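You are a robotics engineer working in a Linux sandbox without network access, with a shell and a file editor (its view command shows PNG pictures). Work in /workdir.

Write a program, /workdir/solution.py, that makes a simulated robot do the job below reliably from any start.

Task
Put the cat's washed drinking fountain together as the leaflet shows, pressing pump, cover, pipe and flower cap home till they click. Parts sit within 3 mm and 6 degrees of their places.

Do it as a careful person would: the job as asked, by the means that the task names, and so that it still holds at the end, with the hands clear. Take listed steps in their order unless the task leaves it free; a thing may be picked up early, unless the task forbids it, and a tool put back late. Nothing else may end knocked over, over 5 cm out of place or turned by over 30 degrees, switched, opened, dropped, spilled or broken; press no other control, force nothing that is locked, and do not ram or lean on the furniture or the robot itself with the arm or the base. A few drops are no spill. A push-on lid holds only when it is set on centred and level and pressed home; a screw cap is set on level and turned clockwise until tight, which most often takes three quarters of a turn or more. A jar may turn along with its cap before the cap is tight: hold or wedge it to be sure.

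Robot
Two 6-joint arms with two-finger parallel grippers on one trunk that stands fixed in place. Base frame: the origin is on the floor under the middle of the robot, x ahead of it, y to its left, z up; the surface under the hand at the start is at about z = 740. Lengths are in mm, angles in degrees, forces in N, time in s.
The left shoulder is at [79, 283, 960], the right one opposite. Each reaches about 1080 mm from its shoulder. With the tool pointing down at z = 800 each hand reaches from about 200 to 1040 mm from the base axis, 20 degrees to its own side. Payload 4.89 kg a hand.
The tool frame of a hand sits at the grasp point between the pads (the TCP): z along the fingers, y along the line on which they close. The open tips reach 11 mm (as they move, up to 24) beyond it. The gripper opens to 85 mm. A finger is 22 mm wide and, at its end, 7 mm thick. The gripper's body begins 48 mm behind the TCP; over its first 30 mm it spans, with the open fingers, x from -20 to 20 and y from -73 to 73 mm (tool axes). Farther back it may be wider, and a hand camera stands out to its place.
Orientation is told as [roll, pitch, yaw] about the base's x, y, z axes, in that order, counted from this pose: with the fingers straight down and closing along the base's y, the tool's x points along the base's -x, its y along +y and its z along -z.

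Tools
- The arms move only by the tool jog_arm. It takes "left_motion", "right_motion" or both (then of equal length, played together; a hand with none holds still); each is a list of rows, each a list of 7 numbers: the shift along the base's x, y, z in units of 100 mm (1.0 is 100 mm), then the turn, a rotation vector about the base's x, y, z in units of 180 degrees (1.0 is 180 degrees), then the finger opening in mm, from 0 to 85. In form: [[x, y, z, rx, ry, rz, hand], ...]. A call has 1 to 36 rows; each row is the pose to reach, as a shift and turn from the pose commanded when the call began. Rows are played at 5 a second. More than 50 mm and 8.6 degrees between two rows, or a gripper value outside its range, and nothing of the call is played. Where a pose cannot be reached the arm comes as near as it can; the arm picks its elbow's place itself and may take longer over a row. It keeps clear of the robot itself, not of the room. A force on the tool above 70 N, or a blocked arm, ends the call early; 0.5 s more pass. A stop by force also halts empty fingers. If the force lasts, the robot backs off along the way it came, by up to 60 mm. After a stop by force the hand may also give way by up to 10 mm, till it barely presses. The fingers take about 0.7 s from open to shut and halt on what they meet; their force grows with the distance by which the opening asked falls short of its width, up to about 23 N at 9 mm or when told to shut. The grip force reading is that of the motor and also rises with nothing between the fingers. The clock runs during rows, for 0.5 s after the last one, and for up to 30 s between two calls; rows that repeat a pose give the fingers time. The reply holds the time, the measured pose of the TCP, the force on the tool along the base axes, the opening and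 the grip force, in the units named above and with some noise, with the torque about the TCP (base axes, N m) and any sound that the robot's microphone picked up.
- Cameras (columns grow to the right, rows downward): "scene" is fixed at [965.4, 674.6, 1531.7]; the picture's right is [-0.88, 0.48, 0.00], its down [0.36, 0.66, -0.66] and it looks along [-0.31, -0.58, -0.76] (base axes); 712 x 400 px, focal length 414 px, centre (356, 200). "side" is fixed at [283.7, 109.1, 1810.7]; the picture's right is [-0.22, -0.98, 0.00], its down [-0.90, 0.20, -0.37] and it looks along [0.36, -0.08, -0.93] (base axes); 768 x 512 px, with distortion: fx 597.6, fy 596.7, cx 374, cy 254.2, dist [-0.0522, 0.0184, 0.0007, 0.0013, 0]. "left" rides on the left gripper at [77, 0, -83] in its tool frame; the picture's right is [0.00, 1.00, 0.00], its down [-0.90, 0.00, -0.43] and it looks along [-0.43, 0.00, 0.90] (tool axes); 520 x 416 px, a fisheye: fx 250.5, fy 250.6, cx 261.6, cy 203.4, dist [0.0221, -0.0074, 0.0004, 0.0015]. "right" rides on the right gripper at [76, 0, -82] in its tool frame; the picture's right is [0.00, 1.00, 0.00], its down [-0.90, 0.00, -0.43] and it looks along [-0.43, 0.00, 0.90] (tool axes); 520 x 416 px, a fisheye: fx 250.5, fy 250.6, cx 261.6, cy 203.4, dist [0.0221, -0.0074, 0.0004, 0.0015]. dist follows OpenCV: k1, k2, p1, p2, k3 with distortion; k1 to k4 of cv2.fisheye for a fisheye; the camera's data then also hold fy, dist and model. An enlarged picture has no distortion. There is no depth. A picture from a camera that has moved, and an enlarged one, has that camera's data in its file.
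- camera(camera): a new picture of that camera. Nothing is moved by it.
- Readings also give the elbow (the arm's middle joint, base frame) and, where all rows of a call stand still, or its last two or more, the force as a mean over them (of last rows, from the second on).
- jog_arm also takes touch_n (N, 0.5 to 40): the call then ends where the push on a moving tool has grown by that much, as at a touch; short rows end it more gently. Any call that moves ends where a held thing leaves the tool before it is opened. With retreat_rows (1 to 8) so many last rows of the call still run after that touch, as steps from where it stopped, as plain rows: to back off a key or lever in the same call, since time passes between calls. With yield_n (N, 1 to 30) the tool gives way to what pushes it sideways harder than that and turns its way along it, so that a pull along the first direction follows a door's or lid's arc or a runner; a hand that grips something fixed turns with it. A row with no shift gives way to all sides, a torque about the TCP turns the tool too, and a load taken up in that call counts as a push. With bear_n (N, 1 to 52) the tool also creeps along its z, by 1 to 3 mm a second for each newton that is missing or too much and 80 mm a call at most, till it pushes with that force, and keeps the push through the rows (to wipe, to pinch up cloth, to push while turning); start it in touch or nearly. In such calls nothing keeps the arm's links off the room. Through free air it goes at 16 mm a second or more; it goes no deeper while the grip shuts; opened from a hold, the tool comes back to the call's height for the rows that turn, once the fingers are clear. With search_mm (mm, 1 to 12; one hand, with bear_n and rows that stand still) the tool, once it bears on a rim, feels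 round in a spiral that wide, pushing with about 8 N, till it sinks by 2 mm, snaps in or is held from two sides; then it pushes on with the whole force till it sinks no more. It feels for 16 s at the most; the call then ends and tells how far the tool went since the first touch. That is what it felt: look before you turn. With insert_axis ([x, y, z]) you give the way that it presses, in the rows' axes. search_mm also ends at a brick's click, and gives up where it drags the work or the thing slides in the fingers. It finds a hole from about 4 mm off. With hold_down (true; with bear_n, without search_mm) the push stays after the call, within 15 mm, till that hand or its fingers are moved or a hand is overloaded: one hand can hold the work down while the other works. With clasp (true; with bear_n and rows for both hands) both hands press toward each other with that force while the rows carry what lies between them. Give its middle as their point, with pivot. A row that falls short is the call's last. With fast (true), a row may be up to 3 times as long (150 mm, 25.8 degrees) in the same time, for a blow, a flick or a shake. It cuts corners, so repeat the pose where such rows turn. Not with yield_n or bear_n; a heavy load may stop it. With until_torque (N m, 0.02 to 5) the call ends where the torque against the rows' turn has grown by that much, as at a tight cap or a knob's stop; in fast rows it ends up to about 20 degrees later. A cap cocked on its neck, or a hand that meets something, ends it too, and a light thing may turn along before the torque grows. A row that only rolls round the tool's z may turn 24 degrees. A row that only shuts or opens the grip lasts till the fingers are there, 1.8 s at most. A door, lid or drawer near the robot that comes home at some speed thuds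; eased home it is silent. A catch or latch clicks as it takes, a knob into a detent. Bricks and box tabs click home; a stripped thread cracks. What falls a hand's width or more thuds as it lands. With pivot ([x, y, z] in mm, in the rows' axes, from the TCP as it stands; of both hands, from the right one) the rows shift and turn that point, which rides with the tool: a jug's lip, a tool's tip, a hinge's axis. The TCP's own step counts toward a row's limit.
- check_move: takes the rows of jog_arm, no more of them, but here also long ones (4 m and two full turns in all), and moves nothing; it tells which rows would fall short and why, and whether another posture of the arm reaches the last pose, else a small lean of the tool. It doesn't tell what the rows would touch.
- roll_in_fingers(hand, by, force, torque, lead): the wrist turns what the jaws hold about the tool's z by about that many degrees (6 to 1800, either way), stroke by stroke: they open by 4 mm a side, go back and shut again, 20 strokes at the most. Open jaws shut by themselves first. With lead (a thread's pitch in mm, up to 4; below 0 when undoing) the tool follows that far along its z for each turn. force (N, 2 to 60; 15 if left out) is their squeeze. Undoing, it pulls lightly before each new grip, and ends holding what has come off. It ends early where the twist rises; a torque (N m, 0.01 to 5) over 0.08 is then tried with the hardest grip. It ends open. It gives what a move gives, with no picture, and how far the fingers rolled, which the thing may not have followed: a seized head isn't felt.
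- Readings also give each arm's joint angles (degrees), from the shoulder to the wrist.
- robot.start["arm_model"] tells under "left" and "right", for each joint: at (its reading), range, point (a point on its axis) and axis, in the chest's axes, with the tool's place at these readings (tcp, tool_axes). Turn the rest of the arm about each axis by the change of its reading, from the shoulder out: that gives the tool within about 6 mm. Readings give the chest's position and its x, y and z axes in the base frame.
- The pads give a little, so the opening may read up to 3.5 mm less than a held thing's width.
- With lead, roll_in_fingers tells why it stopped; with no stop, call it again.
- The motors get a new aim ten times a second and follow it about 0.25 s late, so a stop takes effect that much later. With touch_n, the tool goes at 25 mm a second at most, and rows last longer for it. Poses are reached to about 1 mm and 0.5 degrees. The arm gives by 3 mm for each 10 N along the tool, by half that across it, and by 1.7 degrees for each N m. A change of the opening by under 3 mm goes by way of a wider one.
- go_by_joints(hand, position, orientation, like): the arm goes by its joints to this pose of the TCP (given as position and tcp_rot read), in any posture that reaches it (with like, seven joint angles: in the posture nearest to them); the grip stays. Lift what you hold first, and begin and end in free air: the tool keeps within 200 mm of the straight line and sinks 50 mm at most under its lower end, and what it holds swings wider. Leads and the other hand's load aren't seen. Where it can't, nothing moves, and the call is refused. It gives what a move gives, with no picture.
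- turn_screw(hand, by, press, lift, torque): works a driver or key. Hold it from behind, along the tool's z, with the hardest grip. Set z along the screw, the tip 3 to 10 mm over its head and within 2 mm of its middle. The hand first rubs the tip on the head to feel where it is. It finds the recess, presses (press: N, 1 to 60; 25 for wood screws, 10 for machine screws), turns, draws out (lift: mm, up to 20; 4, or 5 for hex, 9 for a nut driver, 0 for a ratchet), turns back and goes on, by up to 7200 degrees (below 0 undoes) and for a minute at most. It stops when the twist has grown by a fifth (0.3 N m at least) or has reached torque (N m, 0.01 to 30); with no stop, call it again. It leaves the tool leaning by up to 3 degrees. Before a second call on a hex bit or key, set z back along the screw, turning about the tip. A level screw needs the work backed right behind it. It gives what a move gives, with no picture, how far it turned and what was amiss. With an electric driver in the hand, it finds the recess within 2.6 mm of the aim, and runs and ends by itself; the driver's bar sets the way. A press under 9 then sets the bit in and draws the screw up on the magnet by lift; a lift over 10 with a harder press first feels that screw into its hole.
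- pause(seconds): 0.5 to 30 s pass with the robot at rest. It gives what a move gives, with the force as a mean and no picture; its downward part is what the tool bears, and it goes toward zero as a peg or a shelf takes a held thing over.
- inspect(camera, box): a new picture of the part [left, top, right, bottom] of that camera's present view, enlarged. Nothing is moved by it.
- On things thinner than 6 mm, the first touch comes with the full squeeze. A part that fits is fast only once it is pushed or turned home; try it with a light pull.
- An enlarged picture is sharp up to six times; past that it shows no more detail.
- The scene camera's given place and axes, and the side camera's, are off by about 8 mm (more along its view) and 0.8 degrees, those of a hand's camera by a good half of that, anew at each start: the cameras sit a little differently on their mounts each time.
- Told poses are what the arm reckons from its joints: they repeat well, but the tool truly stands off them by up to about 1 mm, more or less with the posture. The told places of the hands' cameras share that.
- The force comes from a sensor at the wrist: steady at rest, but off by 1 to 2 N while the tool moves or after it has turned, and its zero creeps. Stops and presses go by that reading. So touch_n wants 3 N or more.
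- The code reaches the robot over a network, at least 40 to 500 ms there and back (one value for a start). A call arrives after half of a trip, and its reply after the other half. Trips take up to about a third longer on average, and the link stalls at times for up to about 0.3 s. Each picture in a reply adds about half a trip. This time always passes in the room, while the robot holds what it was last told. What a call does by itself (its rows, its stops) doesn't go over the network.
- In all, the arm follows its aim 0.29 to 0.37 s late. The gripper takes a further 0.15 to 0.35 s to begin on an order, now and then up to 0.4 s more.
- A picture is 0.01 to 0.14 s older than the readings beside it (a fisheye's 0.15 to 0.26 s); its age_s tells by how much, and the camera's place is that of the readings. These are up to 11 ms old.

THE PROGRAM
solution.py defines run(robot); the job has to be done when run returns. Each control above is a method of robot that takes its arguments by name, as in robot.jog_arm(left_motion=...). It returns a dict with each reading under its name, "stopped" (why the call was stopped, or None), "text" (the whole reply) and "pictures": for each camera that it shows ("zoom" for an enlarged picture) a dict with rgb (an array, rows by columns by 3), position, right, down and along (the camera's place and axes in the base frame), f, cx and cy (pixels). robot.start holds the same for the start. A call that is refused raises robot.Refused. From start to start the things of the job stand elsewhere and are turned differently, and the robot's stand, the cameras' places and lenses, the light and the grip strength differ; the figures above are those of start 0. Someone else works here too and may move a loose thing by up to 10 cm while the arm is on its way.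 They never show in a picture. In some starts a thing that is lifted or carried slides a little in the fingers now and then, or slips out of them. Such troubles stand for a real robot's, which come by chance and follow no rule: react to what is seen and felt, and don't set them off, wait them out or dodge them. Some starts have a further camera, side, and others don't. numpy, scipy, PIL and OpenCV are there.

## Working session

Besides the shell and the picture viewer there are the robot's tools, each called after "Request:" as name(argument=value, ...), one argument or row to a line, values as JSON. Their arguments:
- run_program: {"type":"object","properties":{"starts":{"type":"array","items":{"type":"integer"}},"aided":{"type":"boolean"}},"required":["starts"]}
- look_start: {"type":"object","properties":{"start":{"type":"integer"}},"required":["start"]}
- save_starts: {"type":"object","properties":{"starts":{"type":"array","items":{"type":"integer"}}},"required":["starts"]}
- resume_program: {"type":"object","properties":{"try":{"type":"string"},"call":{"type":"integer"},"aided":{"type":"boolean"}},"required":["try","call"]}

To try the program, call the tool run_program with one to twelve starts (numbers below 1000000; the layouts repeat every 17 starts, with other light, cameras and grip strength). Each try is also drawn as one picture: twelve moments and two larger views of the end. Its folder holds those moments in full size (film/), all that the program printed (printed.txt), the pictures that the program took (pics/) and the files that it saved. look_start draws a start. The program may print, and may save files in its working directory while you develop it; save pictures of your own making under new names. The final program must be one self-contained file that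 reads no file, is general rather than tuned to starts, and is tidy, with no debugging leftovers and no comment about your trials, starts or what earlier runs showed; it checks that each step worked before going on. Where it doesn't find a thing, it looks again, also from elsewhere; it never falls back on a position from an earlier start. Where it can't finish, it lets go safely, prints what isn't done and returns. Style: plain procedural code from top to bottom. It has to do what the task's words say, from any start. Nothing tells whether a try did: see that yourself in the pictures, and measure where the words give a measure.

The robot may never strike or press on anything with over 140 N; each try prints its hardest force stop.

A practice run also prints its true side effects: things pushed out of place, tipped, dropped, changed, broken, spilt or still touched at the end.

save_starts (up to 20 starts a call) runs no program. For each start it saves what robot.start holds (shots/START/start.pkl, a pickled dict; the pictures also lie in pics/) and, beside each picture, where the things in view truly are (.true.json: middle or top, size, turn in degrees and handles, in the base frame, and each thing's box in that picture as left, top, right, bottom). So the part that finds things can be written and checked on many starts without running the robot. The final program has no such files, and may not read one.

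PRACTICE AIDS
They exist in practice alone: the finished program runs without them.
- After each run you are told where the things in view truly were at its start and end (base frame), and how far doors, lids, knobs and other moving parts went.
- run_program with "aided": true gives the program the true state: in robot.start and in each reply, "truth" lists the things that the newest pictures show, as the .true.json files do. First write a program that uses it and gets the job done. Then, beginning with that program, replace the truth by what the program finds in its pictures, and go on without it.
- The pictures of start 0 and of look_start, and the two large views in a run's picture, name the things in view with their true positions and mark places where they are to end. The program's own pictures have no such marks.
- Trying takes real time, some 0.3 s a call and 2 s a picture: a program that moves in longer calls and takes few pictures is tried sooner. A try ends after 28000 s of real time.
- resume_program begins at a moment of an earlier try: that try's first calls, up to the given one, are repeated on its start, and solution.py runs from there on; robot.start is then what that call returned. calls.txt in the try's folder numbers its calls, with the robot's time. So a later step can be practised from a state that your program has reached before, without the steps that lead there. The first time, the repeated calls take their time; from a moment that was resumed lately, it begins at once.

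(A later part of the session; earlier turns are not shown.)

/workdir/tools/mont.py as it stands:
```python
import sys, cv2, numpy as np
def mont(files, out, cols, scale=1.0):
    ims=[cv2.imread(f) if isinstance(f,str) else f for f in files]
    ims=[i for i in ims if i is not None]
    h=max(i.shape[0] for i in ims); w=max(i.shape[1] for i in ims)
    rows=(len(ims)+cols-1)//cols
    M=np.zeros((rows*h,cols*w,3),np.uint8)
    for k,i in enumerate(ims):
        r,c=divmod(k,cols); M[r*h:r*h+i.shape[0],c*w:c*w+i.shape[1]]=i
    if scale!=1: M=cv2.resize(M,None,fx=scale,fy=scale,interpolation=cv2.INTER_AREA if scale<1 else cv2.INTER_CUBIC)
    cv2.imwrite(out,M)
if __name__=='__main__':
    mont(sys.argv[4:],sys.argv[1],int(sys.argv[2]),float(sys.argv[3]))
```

Request:
run_program(
  starts=[0],
  aided=true,
)

```text
start 0: the program ran to its end; ended at 4 s after 8 calls; force stops 0; side effects: none; picture: runs/002_start0/film.png
truly, at the start (base frame, mm): pump impeller middle [651.0, 184.0, 765.0], turned 81.0 degrees; foam sleeve middle [440.0, -43.0, 767.0], turned -100.0 degrees; filter tray middle [858.0, 95.0, 761.0], turned 159.0 degrees; carbon filter pod middle [677.0, 252.0, 755.0], turned 39.0 degrees; carbon filter pod middle [839.0, 392.0, 747.0], turned -130.0 degrees; carbon filter pod middle [325.0, -157.0, 759.0], turned 143.0 degrees; fountain lid middle [541.0, -202.0, 765.0], turned -135.0 degrees; leaf collar middle [916.0, 287.0, 756.0], turned 65.0 degrees; petal ring middle [399.0, -277.0, 759.0], turned -99.0 degrees; pump motor middle [711.0, 162.0, 765.0], turned -83.0 degrees; pump cover middle [536.0, 102.0, 762.0], turned 146.0 degrees; riser pipe middle [398.0, -119.0, 794.0], turned -135.0 degrees; flower cap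 middle [618.0, 130.0, 760.0], turned 47.0 degrees; fountain bowl middle [684.0, -55.0, 788.0], turned -135.0 degrees; fountain parts board middle [647.0, -18.0, 754.0], turned -135.0 degrees
truly, at the end (base frame, mm): pump impeller middle [651.0, 184.0, 765.0], turned 81.0 degrees; foam sleeve middle [440.0, -43.0, 767.0], turned -100.0 degrees; filter tray middle [858.0, 95.0, 761.0], turned 159.0 degrees; carbon filter pod middle [677.0, 252.0, 755.0], turned 39.0 degrees; carbon filter pod middle [839.0, 392.0, 747.0], turned -130.0 degrees; carbon filter pod middle [325.0, -157.0, 759.0], turned 143.0 degrees; fountain lid middle [541.0, -202.0, 765.0], turned -135.0 degrees; leaf collar middle [916.0, 287.0, 756.0], turned 65.0 degrees; petal ring middle [399.0, -277.0, 759.0], turned -99.0 degrees; pump motor middle [711.0, 162.0, 765.0], turned -83.0 degrees; pump cover middle [536.0, 102.0, 762.0], turned 146.0 degrees; riser pipe middle [398.0, -119.0, 794.0], turned -135.0 degrees; flower cap middle [618.0, 130.0, 760.0], turned 47.0 degrees; fountain bowl middle [684.0, -55.0, 788.0], turned -135.0 degrees; fountain parts board middle [647.0, -18.0, 754.0], turned -135.0 degrees; cat fountain leaflet middle [950.0, -143.0, 873.0], turned -138.0 degrees
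', 'centre': [647.0, -18.0, 754.0], 'size': [790.0, 310.0, 28.0], 'yaw': -135.0, 'tilt': 0, 'foot_top_z': [740.0, 768.0]}]
2.29 times; it has an f, cx and cy of its own
{'position': array([ 283.7,  109.1, 1810.7]), 'right': array([-0.2207, -0.9754,  0.    ]), 'down': array([-0.9046,  0.2046, -0.374 ]), 'along': array([ 0.3648, -0.0825, -0.9274]), 'f': 1366.9, 'cx': 242.8, 'cy': 590.3, 'age_s': 0.025, 'rgb': (512, 768, 3)}
time: 2.4
left_position: [507.9, 346.5, 1115.3]
left_tcp_rot: [0.1, -0.1, -0.2]
left_force: [0.1, -0.6, -0.4]
left_moment: [0.08, 0.01, 0.01]
left_gripper_width: 85.1
left_gripper_force: 0.1
left_joint angles: [-7.8, -7.8, 0.0, 101.3, 93.6, 90.1, -8.0]
left_elbow: [4.0, 404.8, 1381.1]
right_position: [680.4, -59.9, 999.7]
right_tcp_rot: [0.0, -29.8, -45.3]
right_force: [0.9, -1.7, 2.4]
right_moment: [0.35, 0.41, 0.11]
right_gripper_width: 85.1
right_gripper_force: 0.0
right_joint angles: [28.7, 30.6, 0.0, 79.1, 118.6, 118.6, 71.7]
right_elbow: [246.1, -309.9, 1326.0]
chest position: [0.0, -0.1, 959.8]
chest axes: [[1.0, 0.0001, 0.0], [-0.0001, 1.0, 0.0001], [0.0, -0.0001, 1.0]]
taken
dict_keys(['stopped', 'text', 'taken', 'truth', 'pictures'])
{'position': array([ 604.7,   15.5, 1033.6]), 'right': array([ 7.097e-01,  7.045e-01, -1.000e-04]), 'down': array([ 0.4007, -0.4036,  0.8224]), 'along': array([ 0.5794, -0.5837, -0.5688]), 'f': 403.8, 'cx': 263.7, 'cy': 352.7, 'age_s': 0.168, 'rgb': (520, 520, 3)}
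{'position': array([ 604.7,   15.5, 1033.6]), 'right': array([ 7.096e-01,  7.046e-01, -1.000e-04]), 'down': array([ 0.4007, -0.4036,  0.8224]), 'along': array([ 0.5795, -0.5837, -0.5688]), 'f': 803.8, 'cx': 525.1, 'cy': 616.3, 'age_s': 0.166, 'rgb': (520, 520, 3)}
{'position': array([ 604.7,   15.5, 1033.6]), 'right': array([ 7.096e-01,  7.046e-01, -1.000e-04]), 'down': array([ 0.4007, -0.4036,  0.8224]), 'along': array([ 0.5795, -0.5837, -0.5688]), 'f': 810.8, 'cx': 5.6, 'cy': 617.7, 'age_s': 0.16, 'rgb': (520, 520, 3)}
{'position': array([ 604.7,   15.5, 1033.6]), 'right': array([ 7.096e-01,  7.046e-01, -1.000e-04]), 'down': array([ 0.4008, -0.4036,  0.8224]), 'along': array([ 0.5795, -0.5837, -0.5688]), 'f': 897.3, 'cx': 525.8, 'cy': 232.8, 'age_s': 0.168, 'rgb': (520, 520, 3)}
{'position': array([ 604.7,   15.5, 1033.6]), 'right': array([ 7.096e-01,  7.046e-01, -2.000e-04]), 'down': array([ 0.4008, -0.4036,  0.8224]), 'along': array([ 0.5794, -0.5837, -0.5688]), 'f': 902.9, 'cx': 5.8, 'cy': 232.8, 'age_s': 0.152, 'rgb': (520, 520, 3)}
```

```bash
cd /workdir; ls -R runs/002_start0; cat runs/002_start0/calls.txt; python3 tools/mont.py v/a.png 3 1 runs/002_start0/pics/*.png
```

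```text
runs/002_start0:
calls.txt
film
film.png
pics
printed.txt
solution.py

runs/002_start0/film:
00_0s.png
01_0s.png
02_0s.png
03_0s.png
04_0s.png
05_0s.png
06_4s.png
07_4s.png
08_4s.png
09_4s.png
10_4s.png
11_4s.png

runs/002_start0/pics:
000_left.json
000_left.png
000_right.json
000_right.png
000_scene.json
000_scene.png
000_side.json
000_side.png
001_zoom.json
001_zoom.png
003_right.json
003_right.png
004_zoom.json
004_zoom.png
005_zoom.json
005_zoom.png
006_zoom.json
006_zoom.png
007_zoom.json
007_zoom.png
008_zoom.json
008_zoom.png
1 0.2 s inspect
2 2.4 s go_by_joints
3 2.6 s camera
4 2.9 s inspect
5 3.2 s inspect
6 3.6 s inspect
7 3.9 s inspect
8 4.3 s inspect
```

View /workdir/v/a.png

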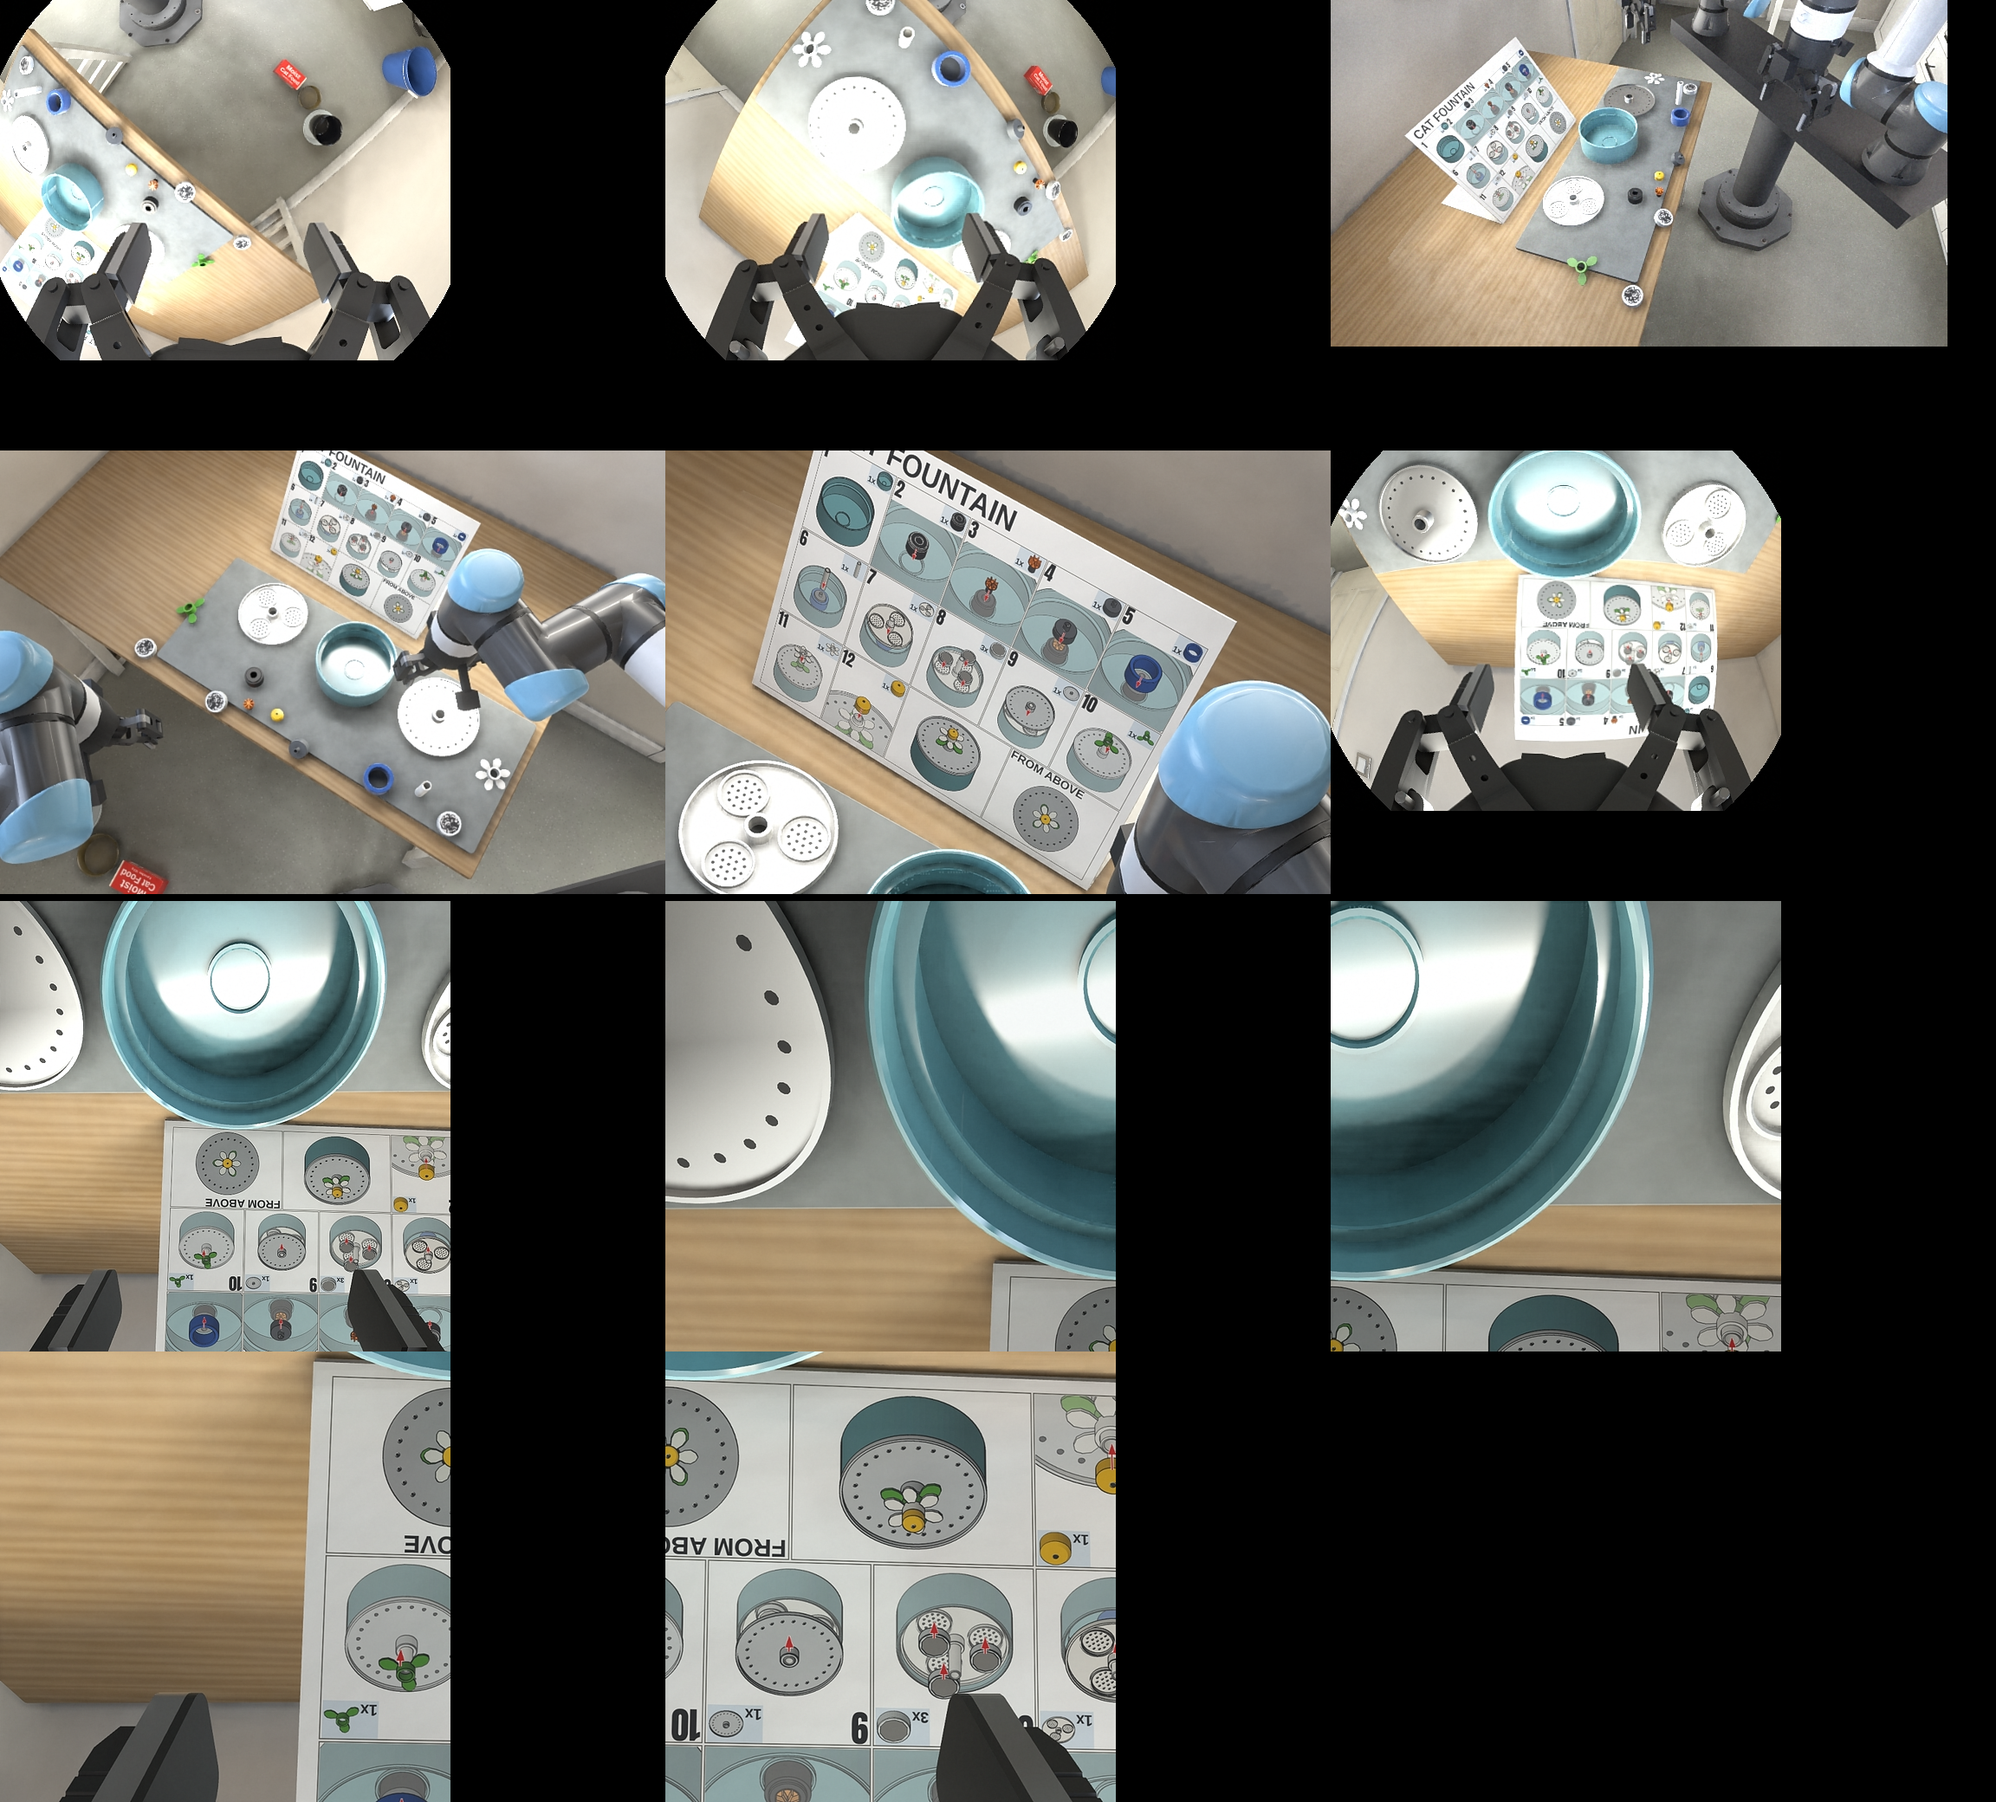

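```bash
cd /workdir; cat > solution.py <<'E'
import numpy as np, cv2, json
from scipy.spatial.transform import Rotation as Rot
def proj(c,P):
    d=np.array(P,float)-c['position']; x,y,z=d@c['right'],d@c['down'],d@c['along']
    if c.get('model')=='fisheye':
        r=np.hypot(x,y); th=np.arctan2(r,z); k=c['dist']; td=th*(1+k[0]*th**2+k[1]*th**4+k[2]*th**6+k[3]*th**8)
        return np.array([c['cx']+c['f']*td*x/r,c['cy']+c['fy']*td*y/r])
    return np.array([c['cx']+c['f']*x/z,c['cy']+c['f']*y/z])
def run(robot):
    s=robot.start
    r=robot.go_by_joints(hand='right',position=[500,-500,1100],orientation=[0,0,0])
    for b in ([325,0,453,85],[420,25,548,110],[310,50,438,135],[400,80,528,165],[380,125,508,210]):
        r=robot.inspect(camera='side',box=b)
    T={}
    for t in s['truth']: T.setdefault(t['name'],t)
    for n,t in T.items():
        if 'board' in n: continue
        c=np.array(t['centre'])
        big=t['size'][0]>100
        hand='left' if c[1]>0 else 'right'
        other='right' if hand=='left' else 'left'
        if hand=='right': robot.go_by_joints(hand='left',position=[500,500,1100],orientation=[0,0,0])
        else: robot.go_by_joints(hand='right',position=[500,-500,1100],orientation=[0,0,0])
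        for k,(off,ori) in enumerate([([-20,0,130],[0,0,0]),([-100,0,110],[0,-25,0])]):
            if big: off=np.array(off)+[-10,0,60]
            try:
                robot.go_by_joints(hand=hand,position=list(c+off),orientation=ori)
            except robot.Refused as e:
                print(n,'refused',e); continue
            p=robot.camera(camera=hand)['pictures'][hand]
            uv=proj(p,c); d=np.linalg.norm(c-p['position']); h=max(t['size'])*0.75/d*250+4
            r=robot.inspect(camera=hand,box=[int(uv[0]-h),int(uv[1]-h),int(uv[0]+h),int(uv[1]+h)])
            z=r['pictures']['zoom']
            print(n,k,uv,h,z['f'],r['text'])
            cv2.imwrite('z_%s_%d.png'%(n.replace(' ','_'),k),z['rgb'][:,:,::-1])
            robot.jog_arm(**{hand+'_motion':[[0,0,0.45,0,0,0,85],[0,0,0.9,0,0,0,85]]})
E
```

```text
(no output)
```

Request:
run_program(
  starts=[0],
  aided=true,
)

```text
start 0: the program ran to its end; ended at 122 s after 111 calls; force stops 0; side effects: none; picture: runs/003_start0/film.png
truly, at the start (base frame, mm): pump impeller middle [651.0, 184.0, 765.0], turned 81.0 degrees; foam sleeve middle [440.0, -43.0, 767.0], turned -100.0 degrees; filter tray middle [858.0, 95.0, 761.0], turned 159.0 degrees; carbon filter pod middle [677.0, 252.0, 755.0], turned 39.0 degrees; carbon filter pod middle [839.0, 392.0, 747.0], turned -130.0 degrees; carbon filter pod middle [325.0, -157.0, 759.0], turned 143.0 degrees; fountain lid middle [541.0, -202.0, 765.0], turned -135.0 degrees; leaf collar middle [916.0, 287.0, 756.0], turned 65.0 degrees; petal ring middle [399.0, -277.0, 759.0], turned -99.0 degrees; pump motor middle [711.0, 162.0, 765.0], turned -83.0 degrees; pump cover middle [536.0, 102.0, 762.0], turned 146.0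 degrees; riser pipe middle [398.0, -119.0, 794.0], turned -135.0 degrees; flower cap middle [618.0, 130.0, 760.0], turned 47.0 degrees; fountain bowl middle [684.0, -55.0, 788.0], turned -135.0 degrees; fountain parts board middle [647.0, -18.0, 754.0], turned -135.0 degrees
truly, at the end (base frame, mm): pump impeller middle [651.0, 184.0, 765.0], turned 81.0 degrees; foam sleeve middle [440.0, -43.0, 767.0], turned -100.0 degrees; filter tray middle [858.0, 95.0, 761.0], turned 159.0 degrees; carbon filter pod middle [677.0, 252.0, 755.0], turned 39.0 degrees; carbon filter pod middle [839.0, 392.0, 747.0], turned -130.0 degrees; carbon filter pod middle [325.0, -157.0, 759.0], turned 143.0 degrees; fountain lid middle [541.0, -202.0, 765.0], turned -135.0 degrees; leaf collar middle [916.0, 287.0, 756.0], turned 65.0 degrees; petal ring middle [399.0, -277.0, 759.0], turned -99.0 degrees; pump motor middle [711.0, 162.0, 765.0], turned -83.0 degrees; pump cover middle [536.0, 102.0, 762.0], turned 146.0 degrees; riser pipe middle [398.0, -119.0, 794.0], turned -135.0 degrees; flower cap middle [618.0, 130.0, 760.0], turned 47.0 degrees; fountain bowl middle [684.0, -55.0, 788.0], turned -135.0 degrees; fountain parts board middle [647.0, -18.0, 754.0], turned -135.0 degrees; cat fountain leaflet middle [950.0, -143.0, 873.0], turned -138.0 degrees
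7738292 1939.8 7.74 times; it has an f, cx and cy of its own
foam sleeve 0 [262.41549985 199.45067443] 50.70760504700956 1240.4 4.95 times; it has an f, cx and cy of its own
foam sleeve 1 [261.96226121 215.98524947] 46.70024315867066 1361.5 5.44 times; it has an f, cx and cy of its own
filter tray 0 [261.80124608 184.87147493] 104.27736666117292 540.0 2.16 times; it has an f, cx and cy of its own
filter tray 1 [262.81238837 179.82179082] 101.1769820812848 559.6 2.23 times; it has an f, cx and cy of its own
carbon filter pod 0 [263.3457843  198.45160085] 40.84839364067783 1559.6 6.23 times; it has an f, cx and cy of its own
carbon filter pod 1 [262.05205244 215.44997861] 37.71500462002407 1688.9 6.74 times; it has an f, cx and cy of its own
fountain lid 0 [262.46277574 185.2822963 ] 113.71270011762782 481.7 1.92 times; it has an f, cx and cy of its own
fountain lid 1 [262.07097918 180.55720845] 110.1637207060512 498.7 1.99 times; it has an f, cx and cy of its own
leaf collar 0 [262.0898668  199.08230438] 59.876901171151324 1052.1 4.20 times; it has an f, cx and cy of its own
leaf collar 1 [262.22653299 215.44734293] 55.377789059425275 1129.1 4.51 times; it has an f, cx and cy of its own
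petal ring 0 [262.57457319 198.71949814] 61.858686169620256 1007.3 4.02 times; it has an f, cx and cy of its own
petal ring refused it found no way there; nothing moved
pump motor 0 [263.25487612 198.58485568] 36.07260703344653 1783.5 7.12 times; it has an f, cx and cy of its own
pump motor 1 [262.27942289 215.85277927] 33.35647400769726 1914.3 7.64 times; it has an f, cx and cy of its own
pump cover 0 [261.55088299 198.34413638] 35.201698572405654 1835.0 7.33 times; it has an f, cx and cy of its own
pump cover 1 [263.23813919 215.82433134] 32.64700608826455 1939.8 7.74 times; it has an f, cx and cy of its own
riser pipe 0 [262.5765644  198.85982355] 71.39898204427347 864.5 3.45 times; it has an f, cx and cy of its own
riser pipe 1 [261.90017441 215.07961978] 65.84170286862782 943.9 3.77 times; it has an f, cx and cy of its own
flower cap 0 [262.35454966 198.70291649] 24.86816937002466 1939.8 7.74 times; it has an f, cx and cy of its own
flower cap 1 [262.8075277  215.16928993] 23.092040817798992 1939.8 7.74 times; it has an f, cx and cy of its own
fountain bowl 0 [261.54043065 185.78574973] 112.97598936734431 487.5 1.95 times; it has an f, cx and cy of its own
fountain bowl 1 [262.13698393 181.19891352] 109.59306072228614 504.6 2.01 times; it has an f, cx and cy of its own
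```

```bash
cd /workdir; ls runs/003_start0 runs/003_start0/pics | head -60; python3 tools/mont.py v/a.png 2 1 runs/003_start0/pics/00{2,3,4,5,6}_zoom.png
```

```text
runs/003_start0:
calls.txt
film
film.png
pics
printed.txt
solution.py
z_carbon_filter_pod_0.png
z_carbon_filter_pod_1.png
z_filter_tray_0.png
z_filter_tray_1.png
z_flower_cap_0.png
z_flower_cap_1.png
z_foam_sleeve_0.png
z_foam_sleeve_1.png
z_fountain_bowl_0.png
z_fountain_bowl_1.png
z_fountain_lid_0.png
z_fountain_lid_1.png
z_leaf_collar_0.png
z_leaf_collar_1.png
z_petal_ring_0.png
z_pump_cover_0.png
z_pump_cover_1.png
z_pump_impeller_0.png
z_pump_impeller_1.png
z_pump_motor_0.png
z_pump_motor_1.png
z_riser_pipe_0.png
z_riser_pipe_1.png

runs/003_start0/pics:
000_left.json
000_left.png
000_right.json
000_right.png
000_scene.json
000_scene.png
000_side.json
000_side.png
002_zoom.json
002_zoom.png
003_zoom.json
003_zoom.png
004_zoom.json
004_zoom.png
005_zoom.json
005_zoom.png
006_zoom.json
006_zoom.png
010_left.json
010_left.png
011_zoom.json
011_zoom.png
015_left.json
015_left.png
016_zoom.json
016_zoom.png
021_right.json
021_right.png
```

View /workdir/v/a.png

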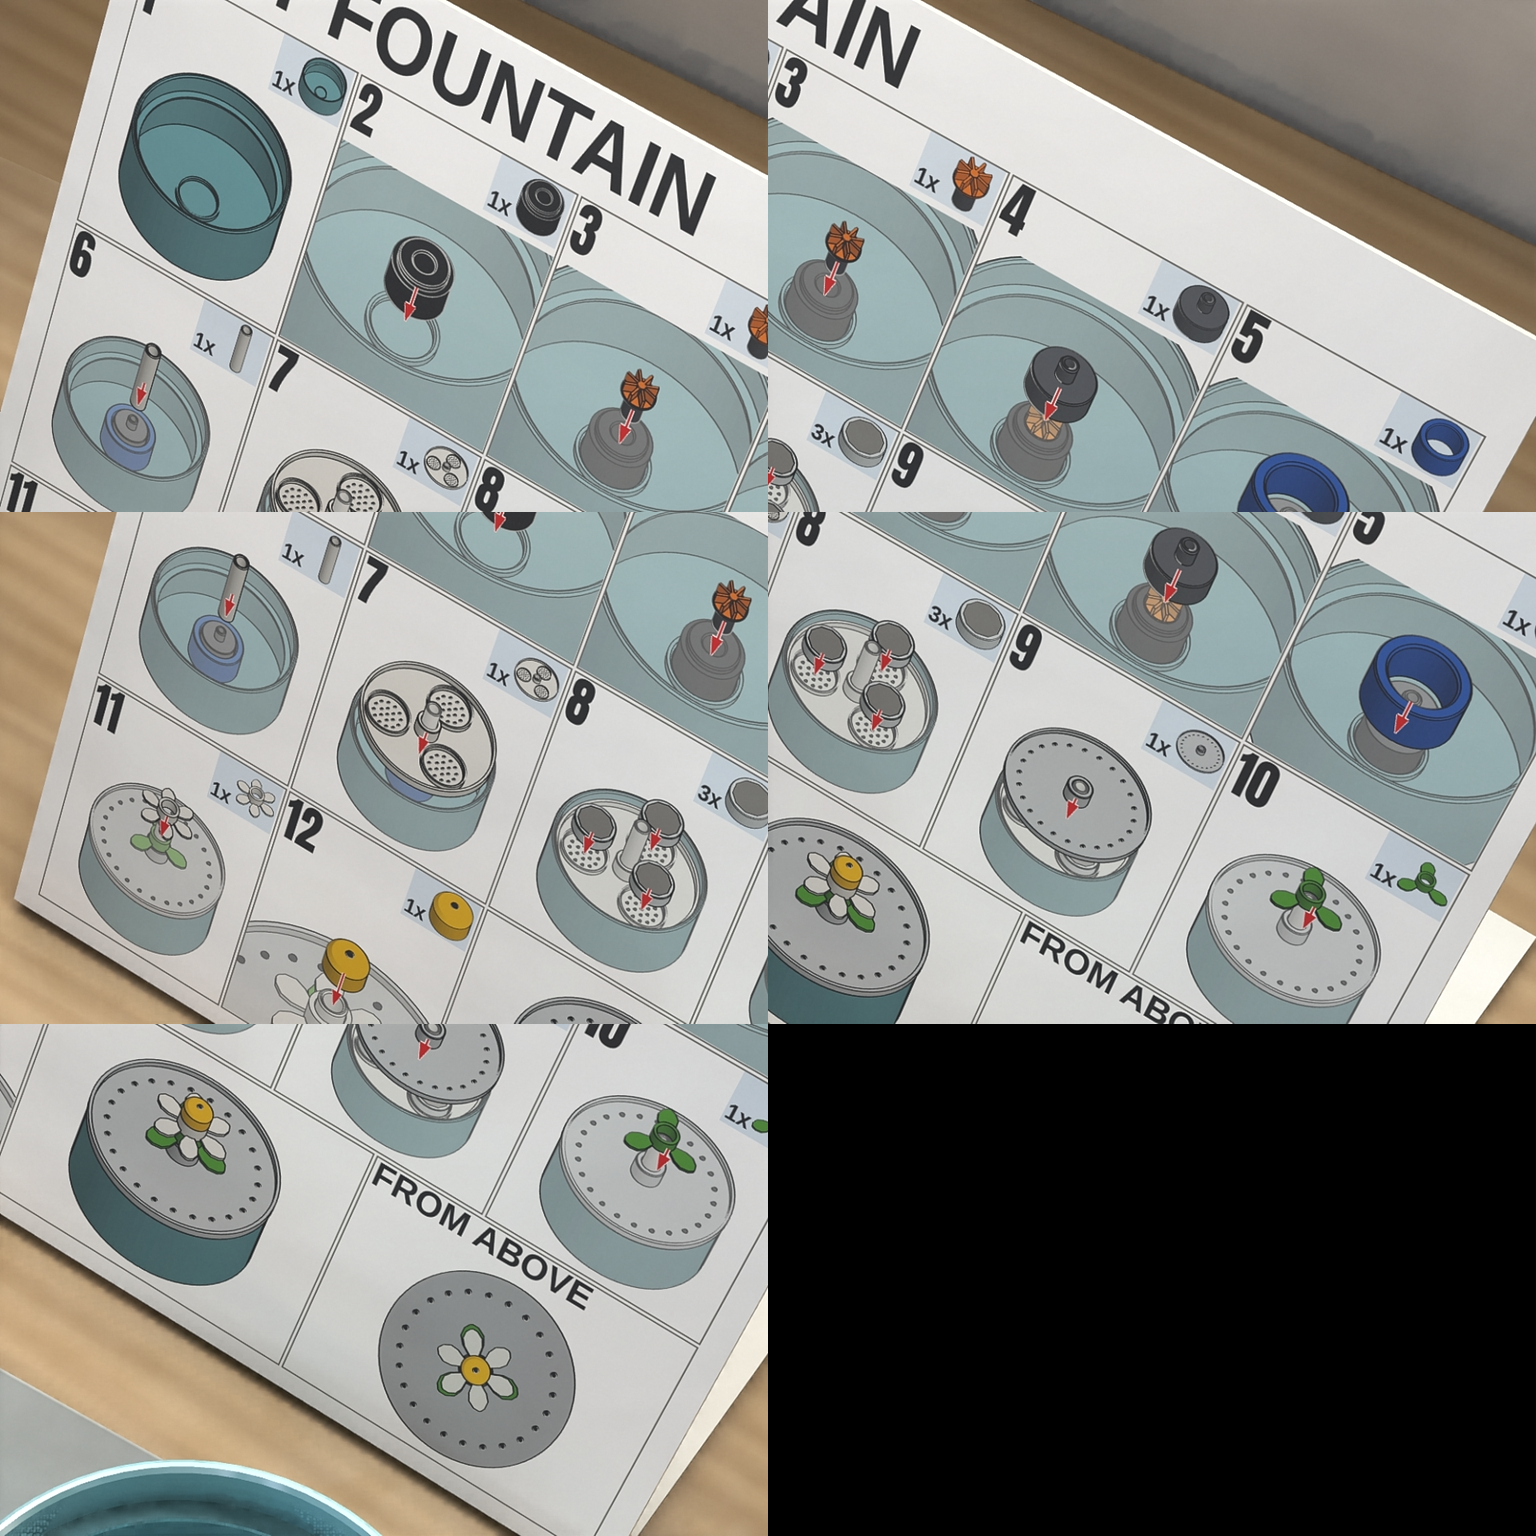

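```bash
cd /workdir/runs/003_start0; python3 ../../tools/mont.py ../../v/a.png 4 0.9 z_pump_motor_?.png z_pump_impeller_?.png z_pump_cover_?.png z_foam_sleeve_?.png z_riser_pipe_?.png z_flower_cap_?.png;  python3 ../../tools/mont.py ../../v/b.png 4 0.9 z_filter_tray_?.png z_carbon*_?.png z_fountain_lid_?.png z_fountain_bowl_?.png z_leaf*.png z_petal*.png
```

```text
(no output)
```

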